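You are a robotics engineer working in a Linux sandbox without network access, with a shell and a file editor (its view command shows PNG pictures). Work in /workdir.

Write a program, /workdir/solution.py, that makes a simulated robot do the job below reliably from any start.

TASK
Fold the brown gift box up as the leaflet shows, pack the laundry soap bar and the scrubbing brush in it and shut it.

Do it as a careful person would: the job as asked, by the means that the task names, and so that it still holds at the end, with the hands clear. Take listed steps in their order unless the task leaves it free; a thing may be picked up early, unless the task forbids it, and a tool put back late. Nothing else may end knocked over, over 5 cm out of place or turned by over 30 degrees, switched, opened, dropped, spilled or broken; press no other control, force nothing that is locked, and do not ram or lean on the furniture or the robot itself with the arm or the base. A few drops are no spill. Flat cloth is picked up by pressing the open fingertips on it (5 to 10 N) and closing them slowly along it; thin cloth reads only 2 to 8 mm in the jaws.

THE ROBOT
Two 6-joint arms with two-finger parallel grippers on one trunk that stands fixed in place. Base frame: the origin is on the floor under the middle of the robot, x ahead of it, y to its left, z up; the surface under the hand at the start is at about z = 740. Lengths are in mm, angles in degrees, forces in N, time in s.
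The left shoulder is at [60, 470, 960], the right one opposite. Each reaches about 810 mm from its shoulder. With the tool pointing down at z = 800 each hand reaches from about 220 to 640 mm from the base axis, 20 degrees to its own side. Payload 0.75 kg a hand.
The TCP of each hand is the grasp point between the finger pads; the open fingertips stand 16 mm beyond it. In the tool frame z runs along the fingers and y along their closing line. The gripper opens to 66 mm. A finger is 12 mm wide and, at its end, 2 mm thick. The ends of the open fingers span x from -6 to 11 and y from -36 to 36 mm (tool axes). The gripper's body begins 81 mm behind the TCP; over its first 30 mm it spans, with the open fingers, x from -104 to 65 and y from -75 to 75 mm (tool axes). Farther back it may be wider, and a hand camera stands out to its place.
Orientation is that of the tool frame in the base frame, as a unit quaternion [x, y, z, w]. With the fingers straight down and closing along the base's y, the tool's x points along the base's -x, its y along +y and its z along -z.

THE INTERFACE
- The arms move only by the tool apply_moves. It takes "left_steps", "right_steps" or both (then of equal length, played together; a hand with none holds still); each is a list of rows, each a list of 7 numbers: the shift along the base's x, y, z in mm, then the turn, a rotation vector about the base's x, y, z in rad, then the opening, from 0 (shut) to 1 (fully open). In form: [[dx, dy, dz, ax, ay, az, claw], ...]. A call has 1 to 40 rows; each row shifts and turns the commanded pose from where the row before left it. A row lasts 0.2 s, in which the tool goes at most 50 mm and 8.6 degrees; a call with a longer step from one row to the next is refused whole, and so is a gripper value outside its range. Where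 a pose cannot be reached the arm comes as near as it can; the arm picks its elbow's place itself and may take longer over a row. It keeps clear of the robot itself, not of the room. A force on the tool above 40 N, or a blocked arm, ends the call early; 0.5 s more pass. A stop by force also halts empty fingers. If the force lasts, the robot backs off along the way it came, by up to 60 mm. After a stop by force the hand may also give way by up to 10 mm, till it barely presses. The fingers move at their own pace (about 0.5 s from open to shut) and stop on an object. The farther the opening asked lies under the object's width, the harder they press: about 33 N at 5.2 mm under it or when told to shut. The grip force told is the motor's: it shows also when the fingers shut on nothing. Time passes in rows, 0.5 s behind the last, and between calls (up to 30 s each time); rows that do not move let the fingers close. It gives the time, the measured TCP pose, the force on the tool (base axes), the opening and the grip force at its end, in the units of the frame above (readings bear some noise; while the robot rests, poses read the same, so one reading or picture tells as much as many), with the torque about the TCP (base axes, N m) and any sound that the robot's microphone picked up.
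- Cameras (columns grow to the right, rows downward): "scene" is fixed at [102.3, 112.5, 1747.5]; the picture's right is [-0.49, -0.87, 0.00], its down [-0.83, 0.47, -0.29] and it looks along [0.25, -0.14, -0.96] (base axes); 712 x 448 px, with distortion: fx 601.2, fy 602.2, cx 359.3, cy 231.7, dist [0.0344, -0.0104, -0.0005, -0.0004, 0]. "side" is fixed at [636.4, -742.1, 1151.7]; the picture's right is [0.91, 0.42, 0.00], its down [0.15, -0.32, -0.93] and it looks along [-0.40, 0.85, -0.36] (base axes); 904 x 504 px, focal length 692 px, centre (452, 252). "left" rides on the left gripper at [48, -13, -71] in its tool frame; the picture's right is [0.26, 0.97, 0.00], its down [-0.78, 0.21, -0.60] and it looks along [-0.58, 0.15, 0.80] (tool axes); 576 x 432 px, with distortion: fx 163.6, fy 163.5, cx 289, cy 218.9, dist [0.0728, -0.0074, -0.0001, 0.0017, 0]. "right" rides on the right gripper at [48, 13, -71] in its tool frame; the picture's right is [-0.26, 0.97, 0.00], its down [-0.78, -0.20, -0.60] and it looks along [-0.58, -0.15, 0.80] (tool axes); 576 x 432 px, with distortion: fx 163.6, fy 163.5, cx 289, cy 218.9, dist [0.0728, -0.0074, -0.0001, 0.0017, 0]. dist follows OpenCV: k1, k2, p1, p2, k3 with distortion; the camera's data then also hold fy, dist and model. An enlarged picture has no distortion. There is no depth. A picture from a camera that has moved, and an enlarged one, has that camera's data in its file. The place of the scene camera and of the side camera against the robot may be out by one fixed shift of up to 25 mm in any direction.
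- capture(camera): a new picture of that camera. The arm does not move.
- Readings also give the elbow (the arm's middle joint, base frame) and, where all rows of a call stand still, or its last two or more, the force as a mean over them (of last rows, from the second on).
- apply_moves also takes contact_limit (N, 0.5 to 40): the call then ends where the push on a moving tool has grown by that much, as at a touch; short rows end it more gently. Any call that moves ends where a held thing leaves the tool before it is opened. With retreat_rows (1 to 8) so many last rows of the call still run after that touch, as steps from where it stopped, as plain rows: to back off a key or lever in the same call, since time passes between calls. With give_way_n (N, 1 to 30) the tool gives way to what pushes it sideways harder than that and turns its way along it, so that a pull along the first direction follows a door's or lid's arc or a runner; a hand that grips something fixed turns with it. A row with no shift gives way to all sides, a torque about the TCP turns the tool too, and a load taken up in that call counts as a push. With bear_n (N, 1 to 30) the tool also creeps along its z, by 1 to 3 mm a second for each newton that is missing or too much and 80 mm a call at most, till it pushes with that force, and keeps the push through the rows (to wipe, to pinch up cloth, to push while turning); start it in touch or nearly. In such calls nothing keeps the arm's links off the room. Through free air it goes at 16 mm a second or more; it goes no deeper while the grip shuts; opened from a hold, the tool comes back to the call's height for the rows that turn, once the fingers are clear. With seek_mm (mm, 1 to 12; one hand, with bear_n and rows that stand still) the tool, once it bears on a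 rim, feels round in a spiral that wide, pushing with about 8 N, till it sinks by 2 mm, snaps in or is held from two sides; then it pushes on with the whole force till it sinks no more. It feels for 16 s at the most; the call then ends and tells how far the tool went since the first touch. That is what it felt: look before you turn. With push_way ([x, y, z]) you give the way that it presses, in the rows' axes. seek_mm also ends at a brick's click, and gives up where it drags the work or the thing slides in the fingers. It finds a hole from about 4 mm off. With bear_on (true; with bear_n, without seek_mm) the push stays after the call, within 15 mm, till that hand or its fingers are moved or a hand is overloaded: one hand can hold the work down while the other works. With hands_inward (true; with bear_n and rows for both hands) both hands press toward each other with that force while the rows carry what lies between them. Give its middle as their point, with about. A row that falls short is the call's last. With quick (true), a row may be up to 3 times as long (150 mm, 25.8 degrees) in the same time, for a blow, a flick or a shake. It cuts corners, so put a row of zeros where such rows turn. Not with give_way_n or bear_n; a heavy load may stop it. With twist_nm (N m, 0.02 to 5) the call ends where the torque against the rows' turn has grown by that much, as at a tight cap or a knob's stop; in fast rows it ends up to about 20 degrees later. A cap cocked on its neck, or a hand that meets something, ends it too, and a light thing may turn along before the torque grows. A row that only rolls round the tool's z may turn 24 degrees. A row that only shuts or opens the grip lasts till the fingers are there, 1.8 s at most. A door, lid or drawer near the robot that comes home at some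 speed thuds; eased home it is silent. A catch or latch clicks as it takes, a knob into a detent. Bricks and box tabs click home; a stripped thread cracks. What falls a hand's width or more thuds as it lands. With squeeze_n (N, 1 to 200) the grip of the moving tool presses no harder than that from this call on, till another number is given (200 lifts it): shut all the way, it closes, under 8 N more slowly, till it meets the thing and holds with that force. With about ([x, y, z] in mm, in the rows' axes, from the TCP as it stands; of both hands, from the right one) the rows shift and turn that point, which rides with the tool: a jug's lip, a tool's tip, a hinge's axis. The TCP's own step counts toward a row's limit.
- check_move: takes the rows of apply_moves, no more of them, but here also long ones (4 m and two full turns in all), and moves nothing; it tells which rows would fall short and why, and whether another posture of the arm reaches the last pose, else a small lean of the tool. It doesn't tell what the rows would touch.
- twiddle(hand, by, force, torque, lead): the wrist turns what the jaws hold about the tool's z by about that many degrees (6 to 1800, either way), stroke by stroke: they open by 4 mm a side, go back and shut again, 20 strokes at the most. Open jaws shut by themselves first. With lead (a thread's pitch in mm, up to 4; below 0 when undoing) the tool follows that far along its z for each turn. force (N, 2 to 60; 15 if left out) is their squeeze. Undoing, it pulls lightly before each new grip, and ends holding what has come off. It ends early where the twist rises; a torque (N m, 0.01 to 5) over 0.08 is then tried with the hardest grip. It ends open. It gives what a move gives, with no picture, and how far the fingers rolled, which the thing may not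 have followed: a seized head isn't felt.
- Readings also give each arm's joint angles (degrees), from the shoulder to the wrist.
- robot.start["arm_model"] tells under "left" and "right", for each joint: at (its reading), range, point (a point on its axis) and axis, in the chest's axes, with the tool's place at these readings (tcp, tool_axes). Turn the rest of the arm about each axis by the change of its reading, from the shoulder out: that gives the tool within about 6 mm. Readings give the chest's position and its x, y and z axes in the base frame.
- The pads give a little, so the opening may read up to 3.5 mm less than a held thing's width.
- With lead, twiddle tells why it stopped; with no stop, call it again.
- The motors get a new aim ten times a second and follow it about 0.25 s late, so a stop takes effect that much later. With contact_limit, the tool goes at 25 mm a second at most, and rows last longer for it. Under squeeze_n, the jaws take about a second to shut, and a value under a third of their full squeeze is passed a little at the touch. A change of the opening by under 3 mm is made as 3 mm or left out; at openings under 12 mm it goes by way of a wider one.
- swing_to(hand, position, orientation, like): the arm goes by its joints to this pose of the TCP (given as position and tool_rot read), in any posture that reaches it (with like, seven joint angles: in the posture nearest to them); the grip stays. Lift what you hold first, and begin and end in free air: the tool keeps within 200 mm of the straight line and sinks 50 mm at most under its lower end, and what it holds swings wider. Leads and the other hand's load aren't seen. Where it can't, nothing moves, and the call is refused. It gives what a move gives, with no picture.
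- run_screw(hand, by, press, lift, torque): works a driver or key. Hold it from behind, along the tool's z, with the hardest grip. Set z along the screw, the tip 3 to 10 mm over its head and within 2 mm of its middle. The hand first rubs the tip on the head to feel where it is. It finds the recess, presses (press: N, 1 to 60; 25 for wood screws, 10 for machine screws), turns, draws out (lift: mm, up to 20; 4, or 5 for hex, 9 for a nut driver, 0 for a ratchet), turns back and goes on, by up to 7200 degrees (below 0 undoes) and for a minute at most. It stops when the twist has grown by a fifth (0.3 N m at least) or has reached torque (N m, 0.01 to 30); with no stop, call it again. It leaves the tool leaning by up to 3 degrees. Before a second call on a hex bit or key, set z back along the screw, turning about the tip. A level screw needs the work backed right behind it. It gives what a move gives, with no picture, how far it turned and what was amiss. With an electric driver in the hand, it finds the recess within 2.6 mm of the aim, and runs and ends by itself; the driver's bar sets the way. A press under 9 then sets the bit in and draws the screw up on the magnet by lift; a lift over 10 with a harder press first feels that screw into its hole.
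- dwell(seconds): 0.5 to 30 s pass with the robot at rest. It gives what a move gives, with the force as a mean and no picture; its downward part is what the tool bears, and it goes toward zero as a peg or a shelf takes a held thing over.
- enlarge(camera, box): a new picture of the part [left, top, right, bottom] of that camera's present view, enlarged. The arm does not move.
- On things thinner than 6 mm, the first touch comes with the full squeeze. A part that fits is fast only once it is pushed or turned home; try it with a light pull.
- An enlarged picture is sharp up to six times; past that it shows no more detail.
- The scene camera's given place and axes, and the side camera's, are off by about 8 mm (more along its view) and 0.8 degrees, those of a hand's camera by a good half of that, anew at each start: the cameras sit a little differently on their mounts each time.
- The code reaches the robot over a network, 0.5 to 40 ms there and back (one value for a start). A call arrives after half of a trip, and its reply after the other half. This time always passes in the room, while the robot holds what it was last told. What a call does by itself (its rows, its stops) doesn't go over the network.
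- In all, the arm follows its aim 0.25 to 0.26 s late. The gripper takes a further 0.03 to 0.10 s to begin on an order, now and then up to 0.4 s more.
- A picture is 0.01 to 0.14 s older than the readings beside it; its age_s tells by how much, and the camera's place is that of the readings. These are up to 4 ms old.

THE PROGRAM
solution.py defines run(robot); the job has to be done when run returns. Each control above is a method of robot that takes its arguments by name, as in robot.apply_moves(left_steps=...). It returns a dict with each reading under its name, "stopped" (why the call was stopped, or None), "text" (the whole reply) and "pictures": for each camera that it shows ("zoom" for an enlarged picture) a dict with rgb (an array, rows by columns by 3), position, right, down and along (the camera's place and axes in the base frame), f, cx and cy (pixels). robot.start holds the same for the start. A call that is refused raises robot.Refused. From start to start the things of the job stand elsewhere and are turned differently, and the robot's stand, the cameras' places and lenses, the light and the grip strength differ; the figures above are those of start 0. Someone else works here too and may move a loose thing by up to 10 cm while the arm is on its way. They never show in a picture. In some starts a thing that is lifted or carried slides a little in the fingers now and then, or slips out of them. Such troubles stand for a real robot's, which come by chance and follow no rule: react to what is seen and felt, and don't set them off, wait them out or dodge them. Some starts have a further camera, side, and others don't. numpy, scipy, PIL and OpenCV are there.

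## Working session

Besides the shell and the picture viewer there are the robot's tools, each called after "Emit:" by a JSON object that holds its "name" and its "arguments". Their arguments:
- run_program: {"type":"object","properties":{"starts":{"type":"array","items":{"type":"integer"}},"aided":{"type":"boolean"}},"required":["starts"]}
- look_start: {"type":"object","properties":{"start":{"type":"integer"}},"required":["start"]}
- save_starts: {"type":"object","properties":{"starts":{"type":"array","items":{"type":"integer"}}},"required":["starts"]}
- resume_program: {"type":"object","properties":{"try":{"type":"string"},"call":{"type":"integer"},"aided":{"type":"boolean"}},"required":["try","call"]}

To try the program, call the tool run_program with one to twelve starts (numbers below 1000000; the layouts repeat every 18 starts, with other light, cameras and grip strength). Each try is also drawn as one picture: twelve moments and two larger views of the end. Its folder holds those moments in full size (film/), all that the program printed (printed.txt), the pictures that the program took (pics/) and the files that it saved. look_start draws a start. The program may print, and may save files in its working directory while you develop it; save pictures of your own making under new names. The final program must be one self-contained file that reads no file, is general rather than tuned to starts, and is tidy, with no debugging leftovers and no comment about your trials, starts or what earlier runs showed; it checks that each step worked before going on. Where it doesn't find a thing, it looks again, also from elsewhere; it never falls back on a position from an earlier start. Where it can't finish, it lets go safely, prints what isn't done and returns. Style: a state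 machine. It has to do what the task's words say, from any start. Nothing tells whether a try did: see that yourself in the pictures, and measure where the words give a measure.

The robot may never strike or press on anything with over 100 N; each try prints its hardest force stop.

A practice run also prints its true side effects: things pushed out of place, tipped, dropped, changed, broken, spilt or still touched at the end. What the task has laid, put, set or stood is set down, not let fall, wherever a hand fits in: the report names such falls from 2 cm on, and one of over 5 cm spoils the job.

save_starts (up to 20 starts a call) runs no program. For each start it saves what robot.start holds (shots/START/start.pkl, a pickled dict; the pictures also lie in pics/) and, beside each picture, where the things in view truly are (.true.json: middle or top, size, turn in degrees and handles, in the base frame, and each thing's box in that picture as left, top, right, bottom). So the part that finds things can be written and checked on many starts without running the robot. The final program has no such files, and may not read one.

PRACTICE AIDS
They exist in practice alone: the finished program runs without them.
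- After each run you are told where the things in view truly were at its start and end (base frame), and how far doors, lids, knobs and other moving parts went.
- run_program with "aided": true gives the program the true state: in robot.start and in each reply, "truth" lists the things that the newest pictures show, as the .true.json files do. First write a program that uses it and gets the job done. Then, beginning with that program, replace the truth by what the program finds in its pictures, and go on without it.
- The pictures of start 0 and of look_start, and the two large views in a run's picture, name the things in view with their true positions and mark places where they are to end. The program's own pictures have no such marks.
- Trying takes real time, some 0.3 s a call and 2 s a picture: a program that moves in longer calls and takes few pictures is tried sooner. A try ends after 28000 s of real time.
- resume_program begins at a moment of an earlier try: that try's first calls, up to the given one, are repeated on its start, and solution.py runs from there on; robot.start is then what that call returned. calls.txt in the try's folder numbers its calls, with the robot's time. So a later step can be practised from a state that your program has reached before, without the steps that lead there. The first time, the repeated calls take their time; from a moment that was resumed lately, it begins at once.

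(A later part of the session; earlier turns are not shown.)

```bash
cd /workdir; wc -l src/*.py dev/*.py
```

```text
   267 src/m1_model.py
   231 src/m2_rig.py
   202 src/m3_plan.py
   460 src/m4_vision.py
   557 src/m5_skills.py
   124 src/m6_slide.py
   223 src/m7_job.py
    14 dev/creep.py
    25 dev/dry.py
    19 dev/e1.py
    34 dev/e2.py
    35 dev/e3.py
    23 dev/e4.py
    43 dev/e5.py
    20 dev/e6.py
    10 dev/e7.py
   102 dev/exp2.py
    68 dev/exp_lib.py
    23 dev/feas.py
    12 dev/feas2.py
    20 dev/handview.py
   107 dev/harness.py
    23 dev/id1.py
    15 dev/id2.py
    16 dev/id3.py
    28 dev/id4.py
     6 dev/id5.py
    23 dev/id6.py
    21 dev/id7.py
    11 dev/jl.py
    27 dev/kin.py
    14 dev/lg.py
    19 dev/mont.py
     5 dev/pl.py
     5 dev/resume.py
    12 dev/rooms.py
    14 dev/rt.py
     2 dev/saved.py
    16 dev/sv.py
     6 dev/t1.py
    29 dev/t2.py
    28 dev/t3.py
    33 dev/t4.py
     7 dev/t5.py
    13 dev/top.py
     9 dev/tr.py
    25 dev/util.py
     6 dev/v1.py
    24 dev/v10.py
    22 dev/v11.py
    12 dev/v12.py
     8 dev/v13.py
    18 dev/v14.py
    31 dev/v2.py
    39 dev/v3.py
    15 dev/v4.py
    28 dev/v5.py
    48 dev/v6.py
    61 dev/v7.py
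    11 dev/v8.py
    14 dev/v9.py
    35 dev/vt.py
  3398 total
```

```bash
cd /workdir; cat src/m1_model.py src/m2_rig.py
```

```text
"""Folds the gift box, packs the soap bar and the brush into it and shuts it.

Lengths are in mm, forces in N, angles in degrees unless a name says otherwise.
Box frame: origin on the table under the middle of the base, y toward the lid, z up.
"""
import functools
import heapq
import itertools
from dataclasses import dataclass, replace

import cv2
import numpy as np
from scipy.spatial.transform import Rotation

HANDS = ("left", "right")
OTHER = {"left": "right", "right": "left"}
X, Y, Z = np.eye(3)
TABLE_Z = 740.0


class Trouble(Exception):
    """A step did not go as it should; the state machine looks again and decides."""


# ---------------------------------------------------------------- small geometry

def sind(a):
    return np.sin(np.radians(a))


def cosd(a):
    return np.cos(np.radians(a))


def unit(v):
    v = np.asarray(v, float)
    return v / np.linalg.norm(v, axis=-1, keepdims=True)


def capped(v, most):
    return v * min(1.0, most / max(np.linalg.norm(v), 1e-9))


def wrap(a):
    return (a + 180.0) % 360.0 - 180.0


def from_rotvec(v):
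    return cv2.Rodrigues(np.asarray(v, float))[0]


def to_rotvec(rot):
    return Rotation.from_matrix(rot).as_rotvec()


def turn(axis, degrees):
    return from_rotvec(np.asarray(axis, float) * np.radians(degrees))


def tool_axes(z, y):
    """The tool's orientation with the fingers along z, closing as nearly as may be along y."""
    z = unit(z)
    y = unit(y - z * (y @ z))
    return np.stack([np.cross(y, z), y, z], 1)


@dataclass
class Frame:
    """A rigid transform."""
    rot: np.ndarray
    origin: np.ndarray

    def __call__(self, points):
        return np.asarray(points, float) @ self.rot.T + self.origin

    def __matmul__(self, inner):
        return Frame(self.rot @ inner.rot, self(inner.origin))

    def inverse(self):
        return Frame(self.rot.T, -self.origin @ self.rot)

    def flat(self):
        """Its place on the table as x, y and yaw."""
        return np.array([*self.origin[:2], np.degrees(np.arctan2(self.rot[1, 0], self.rot[0, 0]))])


def on_table(place):
    return Frame(turn(Z, place[2]), np.array([place[0], place[1], TABLE_Z]))


def cuboid_distance(points, low, high):
    """Signed distance from points to an upright cuboid."""
    beyond = np.maximum(np.subtract(low, points), np.subtract(points, high))
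    return np.linalg.norm(np.maximum(beyond, 0), axis=-1) + np.minimum(beyond.max(-1), 0)


# ---------------------------------------------------------------- the blank

BOARD = 2.8


@dataclass
class Panel:
    """A stiff part of the blank, as it lies flat. Its crease runs across `out`, `at` from the middle."""
    parent: str
    out: np.ndarray
    at: float
    outline: np.ndarray

    @property
    def length(self):
        return (self.outline @ self.out[:2]).max() - self.at


def make_panels():
    def both_halves(half):
        return np.array(half + [(-x, y) for x, y in half[::-1]], float)

    panels = {
        "base": Panel("", Y, 0.0, both_halves([(91.5, -76.5), (91.5, 76.5)])),
        "front wall": Panel("base", -Y, 76.5, both_halves([(93, -133.3), (93, -76.5)])),
        "wall top": Panel("front wall", -Y, 133.3, both_halves([(89.5, -140.2), (89.5, -133.3)])),
        "inner wall": Panel("wall top", -Y, 140.2, both_halves([(86, -195.8), (89, -140.2)])),
        "back wall": Panel("base", Y, 76.5, both_halves([(92, 76.5), (92, 133.8)])),
        "lid": Panel("back wall", Y, 133.8, both_halves([(88, 133.8), (88, 276.8)])),
        "lid flap": Panel("lid", Y, 276.8, both_halves([(83, 276.8), (73, 325.4)])),
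    }
    side = np.array([(91.5, -74.6), (148.6, -74.6), (148.6, 74.6), (91.5, 74.6)])
    ear = np.array([(95.3, 73.2), (147, 73.2), (147, 113), (137.2, 133), (95.3, 133)])
    wing = np.array([(87, 138.8), (106, 146.7), (120.5, 164.5), (136, 193.5), (136, 251), (87, 270.3)])
    for name, s in (("left", -1), ("right", 1)):
        panels[f"{name} side"] = Panel("base", s * X, 91.5, side * (s, 1))
        panels[f"{name} front ear"] = Panel(f"{name} side", -Y, 73.2, ear * (s, -1))
        panels[f"{name} back ear"] = Panel(f"{name} side", Y, 73.2, ear * (s, 1))
        panels[f"{name} lid wing"] = Panel("lid", s * X, 87.0, wing * (s, 1))
    return panels


PANELS = make_panels()
CREASES = [name for name in PANELS if name != "base"]
SIDES = ["left side", "right side"]
EARS = ["left front ear", "right front ear", "left back ear", "right back ear"]
WINGS = ["left lid wing", "right lid wing"]
ROLL = ["front wall", "wall top", "inner wall"]
LID = ["back wall", "lid", "lid flap", *WINGS]


def lineage(name):
    """A panel and those that it hangs on."""
    return [name, *lineage(PANELS[name].parent)] if name else []


def crease_axis(name):
    """A point on a panel's crease and the direction about which it folds up, on the flat blank."""
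    panel = PANELS[name]
    return panel.out * panel.at + Z * BOARD / 2, np.cross(panel.out, Z)


def panel_frames(angles):
    """Where each panel of the flat blank goes, in the box frame, at these crease angles."""
    frames = {"base": Frame(np.eye(3), np.zeros(3))}
    for name in CREASES:
        point, axis = crease_axis(name)
        rot = turn(axis, angles.get(name, 0.0))
        frames[name] = frames[PANELS[name].parent] @ Frame(rot, point - rot @ point)
    return frames


def box_distance(points, angles, skip=()):
    """Distance from points in the box frame to the nearest panel."""
    nearest = np.full(points.shape[:-1], np.inf)
    for name, frame in panel_frames(angles).items():
        if name not in skip:
            outline = PANELS[name].outline
            local = (points - frame.origin) @ frame.rot
            nearest = np.minimum(nearest, cuboid_distance(local, [*outline.min(0), 0], [*outline.max(0), BOARD]))
    return nearest


# ---------------------------------------------------------------- the arms

SHOULDER = {"left": np.array([60.0, 470.0, 960.0]), "right": np.array([60.0, -470.0, 960.0])}
MIRROR = {"left": -1, "right": 1}
UPPER_ARM, FOREARM, WRIST_TO_TCP, ELBOW_OFFSET = 305.94, 300.0, 199.8, 11.31
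JOINT_STIFFNESS = np.array([78.0, 260.0, 210.0, 55.0, 110.0, 20.0])  # N m per rad
JOINT_PLAY = np.array([0.13, 0.8, 0.47, 0.17, 0.26, 0.17])
JOINT_SAG = np.array([0.0, 1.3, 0.15, 0.0, 0.0, 0.0])
JAW = 66.0
TIP = np.array([3.2, 0.0, 16.0])
TRUNK_RADIUS = 85.0
PLATFORM = ([-400, -590, 780], [172, 590, 843])


def arm_forward(hand, q):
    """The TCP's position, the tool's orientation and the Jacobian (m, rad) at six joint angles."""
    s, shoulder = MIRROR[hand], SHOULDER[hand]
    waist = turn(Z, s * q[0])
    elbow = shoulder + waist @ turn(Y, q[1] + ELBOW_OFFSET)[:, 2] * UPPER_ARM
    forearm = waist @ turn(Y, q[1] + q[2])
    wrist = elbow + forearm[:, 2] * FOREARM
    rolled = forearm @ turn(Z, s * q[3])
    rot = rolled @ turn(Y, q[4]) @ turn(Z, s * q[5])
    tcp = wrist + rot[:, 2] * WRIST_TO_TCP
    axes = np.array([s * Z, waist[:, 1], waist[:, 1], s * forearm[:, 2], rolled[:, 1], s * rot[:, 2]])
    levers = (tcp - np.array([shoulder, shoulder, elbow, wrist, wrist, wrist])) / 1000
    return tcp, rot, np.hstack([np.cross(axes, levers), axes]).T


def arm_inverse(hand, tcp, rot):
    """Joint angles, the stretch from shoulder to wrist, the wrist and the elbow, for arrays of poses."""
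    s = MIRROR[hand]
    wrist = tcp - rot[..., 2] * WRIST_TO_TCP
    w = wrist - SHOULDER[hand]
    stretch = np.linalg.norm(w, axis=-1)
    d = np.clip(stretch, 50, UPPER_ARM + FOREARM - 0.1)
    azimuth = np.arctan2(w[..., 1], w[..., 0])
    slope = np.arctan2(np.hypot(w[..., 0], w[..., 1]), w[..., 2])
    upper = slope - np.arccos((UPPER_ARM ** 2 + d ** 2 - FOREARM ** 2) / (2 * UPPER_ARM * d))
    fore = slope + np.arccos((FOREARM ** 2 + d ** 2 - UPPER_ARM ** 2) / (2 * FOREARM * d))
    ca, sa, cf, sf = np.cos(azimuth), np.sin(azimuth), np.cos(fore), np.sin(fore)
    axes = np.stack([np.stack(row, -1) for row in
                     ((ca * cf, sa * cf, -sf), (-sa, ca, 0 * ca), (ca * sf, sa * sf, cf))], -2)
    m = axes @ rot
    upper = upper - np.radians(ELBOW_OFFSET)
    q = np.stack([s * azimuth, upper, fore - upper, s * np.arctan2(m[..., 1, 2], m[..., 0, 2]),
                  np.arccos(np.clip(m[..., 2, 2], -1, 1)), s * np.arctan2(m[..., 2, 1], -m[..., 2, 0])], -1)
    return np.degrees(q), stretch, wrist, wrist - axes[..., 2, :] * FOREARM


# The corners of a fingertip, from the middle of its pad, and the edges that run from them toward the hand.
FINGER_CORNERS = np.array([(x, y, 0.0) for x in (-6, 6) for y in (0, 2)])
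FINGER_EDGES = np.array([(x, y, -1.0) for x in (-0.34, 0.34) for y in (0.1, 0.45)])

# The hand as spheres (x, y, z, radius) in the tool frame. A finger's y counts from its pad's tip.
FINGER_BALLS = np.array([(2, 4.5, -2, 9), (-4, 9, -20, 11), (7, 9, -20, 11), (-13, 15, -46, 14), (15, 15, -46, 14),
                         (0, 17, -66, 18)], float)
BODY_BALLS = np.array([*[(x, y, -88, 18) for x in (-9, 9) for y in (-63, -32, 32, 63)], (0, 0, -90, 24),
                       (48, 0, -86, 19), (-18, 0, -116, 34), (-60, 0, -122, 18), (-86, 0, -116, 26),
                       (-104, 0, -106, 26), (0, 0, -155, 36), (0, 0, -200, 38)], float)
FOREARM_BALLS = np.linspace(0.17, 1, 6)
HAND_RADII = np.concatenate([FINGER_BALLS[:, 3], FINGER_BALLS[:, 3], BODY_BALLS[:, 3]])
ARM_RADII = np.concatenate([HAND_RADII, np.full(len(FOREARM_BALLS), 36.0)])
FINGER_COUNT = 2 * len(FINGER_BALLS)


def hand_balls(tcp, rot, width):
    """The centres of the hand's spheres for arrays of poses and openings."""
    side = np.concatenate([np.ones(len(FINGER_BALLS)), -np.ones(len(FINGER_BALLS)), np.zeros(len(BODY_BALLS))])
    local = np.concatenate([FINGER_BALLS[:, :3], FINGER_BALLS[:, :3] * (1, -1, 1), BODY_BALLS[:, :3]])
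    local = local + np.multiply.outer(np.multiply.outer(np.asarray(width) / 2, side), Y)
    return local @ np.swapaxes(rot, -1, -2) + tcp[..., None, :]


def arm_balls(hand, tcp, rot, width):
    """The centres of the spheres of the hand and the forearm."""
    _, _, wrist, elbow = arm_inverse(hand, tcp, rot)
    forearm = wrist[..., None, :] + (elbow - wrist)[..., None, :] * FOREARM_BALLS[:, None]
    return np.concatenate([hand_balls(tcp, rot, width), forearm], -2)


def arm_gap(one, others):
    """The least gap between one arm's spheres (any number of poses) and each of the other arm's poses."""
    a = one.reshape(-1, 3).astype(np.float32) - np.float32([400, 0, 800])
    b = others.astype(np.float32) - np.float32([400, 0, 800])
    square = (b * b).sum(-1)[..., None] + (a * a).sum(-1) - 2 * b @ a.T
    gaps = np.sqrt(np.maximum(square, 0)) - np.resize(ARM_RADII, len(a)).astype(np.float32)
    return (gaps.min(-1) - ARM_RADII).min(-1)


# ---------------------------------------------------------------- moving the arms

@dataclass
class Pose:
    """A pose of the tool with its opening."""
    tcp: np.ndarray
    rot: np.ndarray
    width: float

    def seen_from(self, frame):
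        return Pose(frame(self.tcp), frame.rot @ self.rot, self.width)

    def shifted(self, by):
        return Pose(self.tcp + by, self.rot, self.width)

    def opened(self, width):
        return Pose(self.tcp, self.rot, width)

    def tip(self, finger=0):
        """The tip of the finger on the tool's +y (1) or -y (-1) side, or the point between the tips."""
        return self.tcp + self.rot @ (TIP + Y * finger * self.width / 2)


def posture(hand, pose):
    """The joint angles and the opening for a pose."""
    return np.append(arm_inverse(hand, pose.tcp, pose.rot)[0], pose.width)


def posed(hand, q):
    return Pose(*arm_forward(hand, q)[:2], q[6])


def tip_at(point, rot, width=0.0, finger=0):
    """The pose that puts a fingertip at a point."""
    return Pose(point - rot @ (TIP + Y * finger * width / 2), rot, width)


def swung(pose, finger, axis, degrees):
    """The pose turned about one of its fingertips."""
    return tip_at(pose.tip(finger), turn(axis, degrees) @ pose.rot, pose.width, finger)


def nudged(frame, by):
    """A frame shifted by the first three numbers and turned about its origin by the last three."""
    return Frame(from_rotvec(np.radians(by[3:])) @ frame.rot, frame.origin + by[:3])


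class Calibration:
    """How an arm truly stands against its readings: offsets of its joints, of its foot and of its camera's mount."""
    SPREAD = np.array([0.6, 0.5, 0.5, 2.0, 2.0, 3.0, 6.0, 3.0, 2.5, 0.25, 0.25, 0.1, 4.3, 3.0, 4.3, 0.4, 0.4, 0.4])
    DRIFT = np.array([0.02, 0.02, 0.02, 0.06, 0.06, 0.06, 0.4, 0.4, 0.4, 0.02, 0.02, 0, 0, 0, 0, 0, 0, 0])
    MOUNT = slice(12, 18)

    def __init__(self, hand, values=np.zeros(18)):
        s, shoulder = MIRROR[hand], Frame(np.eye(3), SHOULDER[hand])
        self.hand, self.offsets = hand, np.append(values[:6], 0)
        self.foot = nudged(shoulder, values[6:12]) @ shoulder.inverse()
        axes = tool_axes((-0.5767, -0.1527 * s, 0.8025), np.array([-0.7758, -0.2052 * s, -0.5966]))
        self.mount = nudged(Frame(axes, np.array([48.0, 13.0 * s, -71.0])), values[self.MOUNT])

    def true_pose(self, read):
        return posed(self.hand, posture(self.hand, read) + self.offsets).seen_from(self.foot)

    def read_posture(self, pose):
        return posture(self.hand, pose.seen_from(self.foot.inverse())) - self.offsets

    def camera(self, pose):
        return Frame(pose.rot, pose.tcp) @ self.mount


class Rig:
    """The robot's two arms.

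    `aim` is where each tool would rest now if nothing touched it. What is `sent` differs from that by the joints'
    sag, and by their friction, which makes each joint trail in the direction of its `lead`.
    """

    def __init__(self, robot):
        self.robot = robot
        self.reply = robot.start
        self.heard = ""
        self.calibration = {hand: Calibration(hand) for hand in HANDS}
        self.aim = {hand: self.pose(hand) for hand in HANDS}
        self.lead = {hand: np.zeros(6) for hand in HANDS}
        self.sent = {hand: self.command(hand) for hand in HANDS}

    def take(self, reply):
        if "left_position" in reply:
            self.reply = reply
            self.heard += reply["text"]
        return reply

    def recalibrate(self, calibration):
        hand = calibration.hand
        self.aim[hand] = calibration.true_pose(posed(hand, self.calibration[hand].read_posture(self.aim[hand])))
        self.calibration[hand] = calibration

    def pose(self, hand):
        return self.calibration[hand].true_pose(self.reading(hand))

    def reading(self, hand):
        rot = Rotation.from_quat(self.reply[f"{hand}_tool_rot"]).as_matrix()
        width = float(np.clip(self.reply[f"{hand}_width"], 0, JAW))
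        return Pose(np.array(self.reply[f"{hand}_position"], float), rot, width)

    def joints(self, hand):
        return np.delete(self.reply[f"{hand}_joint angles"], 2)

    def effort(self, hand):
        """The force with which the tool pushes."""
        return -np.array(self.reply[f"{hand}_force"], float)

    def moment(self, hand):
        return np.array(self.reply[f"{hand}_moment"], float)

    def command(self, hand):
        q = self.calibration[hand].read_posture(self.aim[hand])
        return posed(hand, q + np.append(JOINT_PLAY * self.lead[hand] - JOINT_SAG, 0))

    def next_row(self, hand):
        """The row that takes the command as near to the aim as one row can."""
        last, goal = self.sent[hand], self.command(hand)
        shift, spin = capped(goal.tcp - last.tcp, 49.5), capped(to_rotvec(goal.rot @ last.rot.T), np.radians(8.5))
        self.sent[hand] = Pose(last.tcp + shift, from_rotvec(spin) @ last.rot, goal.width)
        return [*map(float, shift), *map(float, spin), float(np.clip(goal.width / JAW, 0, 1))]

    def rows_to(self, hand, poses, step, angle, stuck):
        rows = []
        for pose in poses:
            start = self.aim[hand]
            shift, spin = pose.tcp - start.tcp, to_rotvec(pose.rot @ start.rot.T)
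            count = int(np.ceil(max(np.linalg.norm(shift) / step, np.degrees(np.linalg.norm(spin)) / angle, 1e-6)))
            for share in np.linspace(0, 1, count + 1)[1:]:
                before = posture(hand, self.aim[hand])
                self.aim[hand] = Pose(start.tcp + shift * share, from_rotvec(spin * share) @ start.rot, pose.width)
                if not stuck:
                    self.lead[hand] = np.clip(self.lead[hand] + 25 * (posture(hand, self.aim[hand]) - before)[:6], -1, 1)
                rows.append(self.next_row(hand))
        while max(map(abs, (row := self.next_row(hand))[:6])) > 1e-4:
            rows.append(row)
        return rows

    def move(self, paths, step=40.0, angle=8.0, stuck=False, **options):
        """Takes the hands through their lists of poses, together. A tool that is stuck only changes its push."""
        rows = {hand: self.rows_to(hand, poses, step, angle, stuck) for hand, poses in paths.items()}
        count = max(map(len, rows.values()))
        for hand in rows:
            rows[hand] += [[0.0] * 6 + [rows[hand][-1][6]]] * (count - len(rows[hand]))
        for first in range(0, count, 40):
            steps = {f"{hand}_steps": part[first:first + 40] for hand, part in rows.items()}
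            reply = self.take(self.robot.apply_moves(**steps, **options))
            if reply["stopped"]:
                for hand in rows:
                    self.sent[hand], self.lead[hand] = self.reading(hand).opened(self.aim[hand].width), np.zeros(6)
                    sagged = posed(hand, posture(hand, self.sent[hand]) + np.append(JOINT_SAG, 0))
                    self.aim[hand] = self.calibration[hand].true_pose(sagged)
                raise Trouble(reply["stopped"])

    def go(self, hand, *poses, **options):
        self.move({hand: poses}, **options)

    def settle(self, *hands, within=1.5, tries=2):
        """In free air: takes the readings as the truth about the aims, and moves again where they are off."""
        goals = {hand: self.aim[hand] for hand in hands}
        for tries_left in range(tries, -1, -1):
            for hand in hands:
                self.aim[hand] = self.pose(hand).opened(goals[hand].width)
                self.sent[hand] = self.command(hand)
            off = {hand: [goal] for hand, goal in goals.items() if np.linalg.norm(goal.tcp - self.aim[hand].tcp) > within}
            if not off or not tries_left:
                return
            self.move(off)

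    def sprung(self, hand, pose, force):
        """The aim at which the soft arm pushes with that much more force than it does at `pose`."""
        jacobian = arm_forward(hand, self.joints(hand))[2]
        give = jacobian @ (jacobian[:3].T @ force / JOINT_STIFFNESS)
        return Pose(pose.tcp + 1000 * give[:3], from_rotvec(give[3:]) @ pose.rot, pose.width)

    def push(self, hand, force):
        self.go(hand, self.sprung(hand, self.aim[hand], force), stuck=True)

    def lag_force(self, hand, goal):
        """How much harder the arm would have to push to get its TCP to a goal."""
        jacobian = arm_forward(hand, self.joints(hand))[2][:3]
        return np.linalg.solve(1000 * jacobian @ (jacobian / JOINT_STIFFNESS).T, goal.tcp - self.pose(hand).tcp)

    def follow(self, hand, path, most=8.0, step=12.0, note=None):
        """Goes through pairs of a pose and the force expected there, and pushes up to `most` harder where it lags."""
        extra = np.zeros(3)
        for pose, force in path:
            self.go(hand, self.sprung(hand, pose, force + extra), step=step)
            extra = capped(extra + 0.6 * self.lag_force(hand, pose), most)
            if note: note(f"lag {np.round(pose.tcp - self.pose(hand).tcp)}")

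    def hold_force(self, hand, force, tries=2, within=2.5):
        """Brings the push of a tool that is stuck on something to this force."""
        for _ in range(tries):
            error = force - self.effort(hand)
            if np.linalg.norm(error) < within:
                return
            self.push(hand, 0.7 * error)

    def touch(self, hand, pose):
        """Comes straight down to a pose, or on beyond it, until a fingertip touches something firm."""
        self.go(hand, pose.shifted(Z * 9), step=25)
        self.settle(hand, tries=0)
        free = self.effort(hand)[2]
        for depth in (1, 5, 9, 13, 17):
            self.go(hand, pose.shifted(-Z * depth), step=5)
            if free - self.effort(hand)[2] > 4.5:
                return
        raise Trouble("the finger found nothing to press on")

    def press_on(self, hand, pose, force):
        self.touch(hand, pose)
        self.hold_force(hand, force, tries=4, within=3.5)

    def lift_off(self, hand, height):
        """Takes the load off a pressing tool, and raises it, slowly at first."""
        here = self.pose(hand).opened(self.aim[hand].width)
        rising = [here.shifted(Z * z) for z in (0, 5, 10, 20, height)]
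        self.go(hand, *rising, step=22)

    def picture(self, camera):
        return self.take(self.robot.capture(camera=camera))["pictures"][camera]

    def enlarged(self, camera, box):
        return self.take(self.robot.enlarge(camera=camera, box=[int(side) for side in box]))["pictures"]["zoom"]
```

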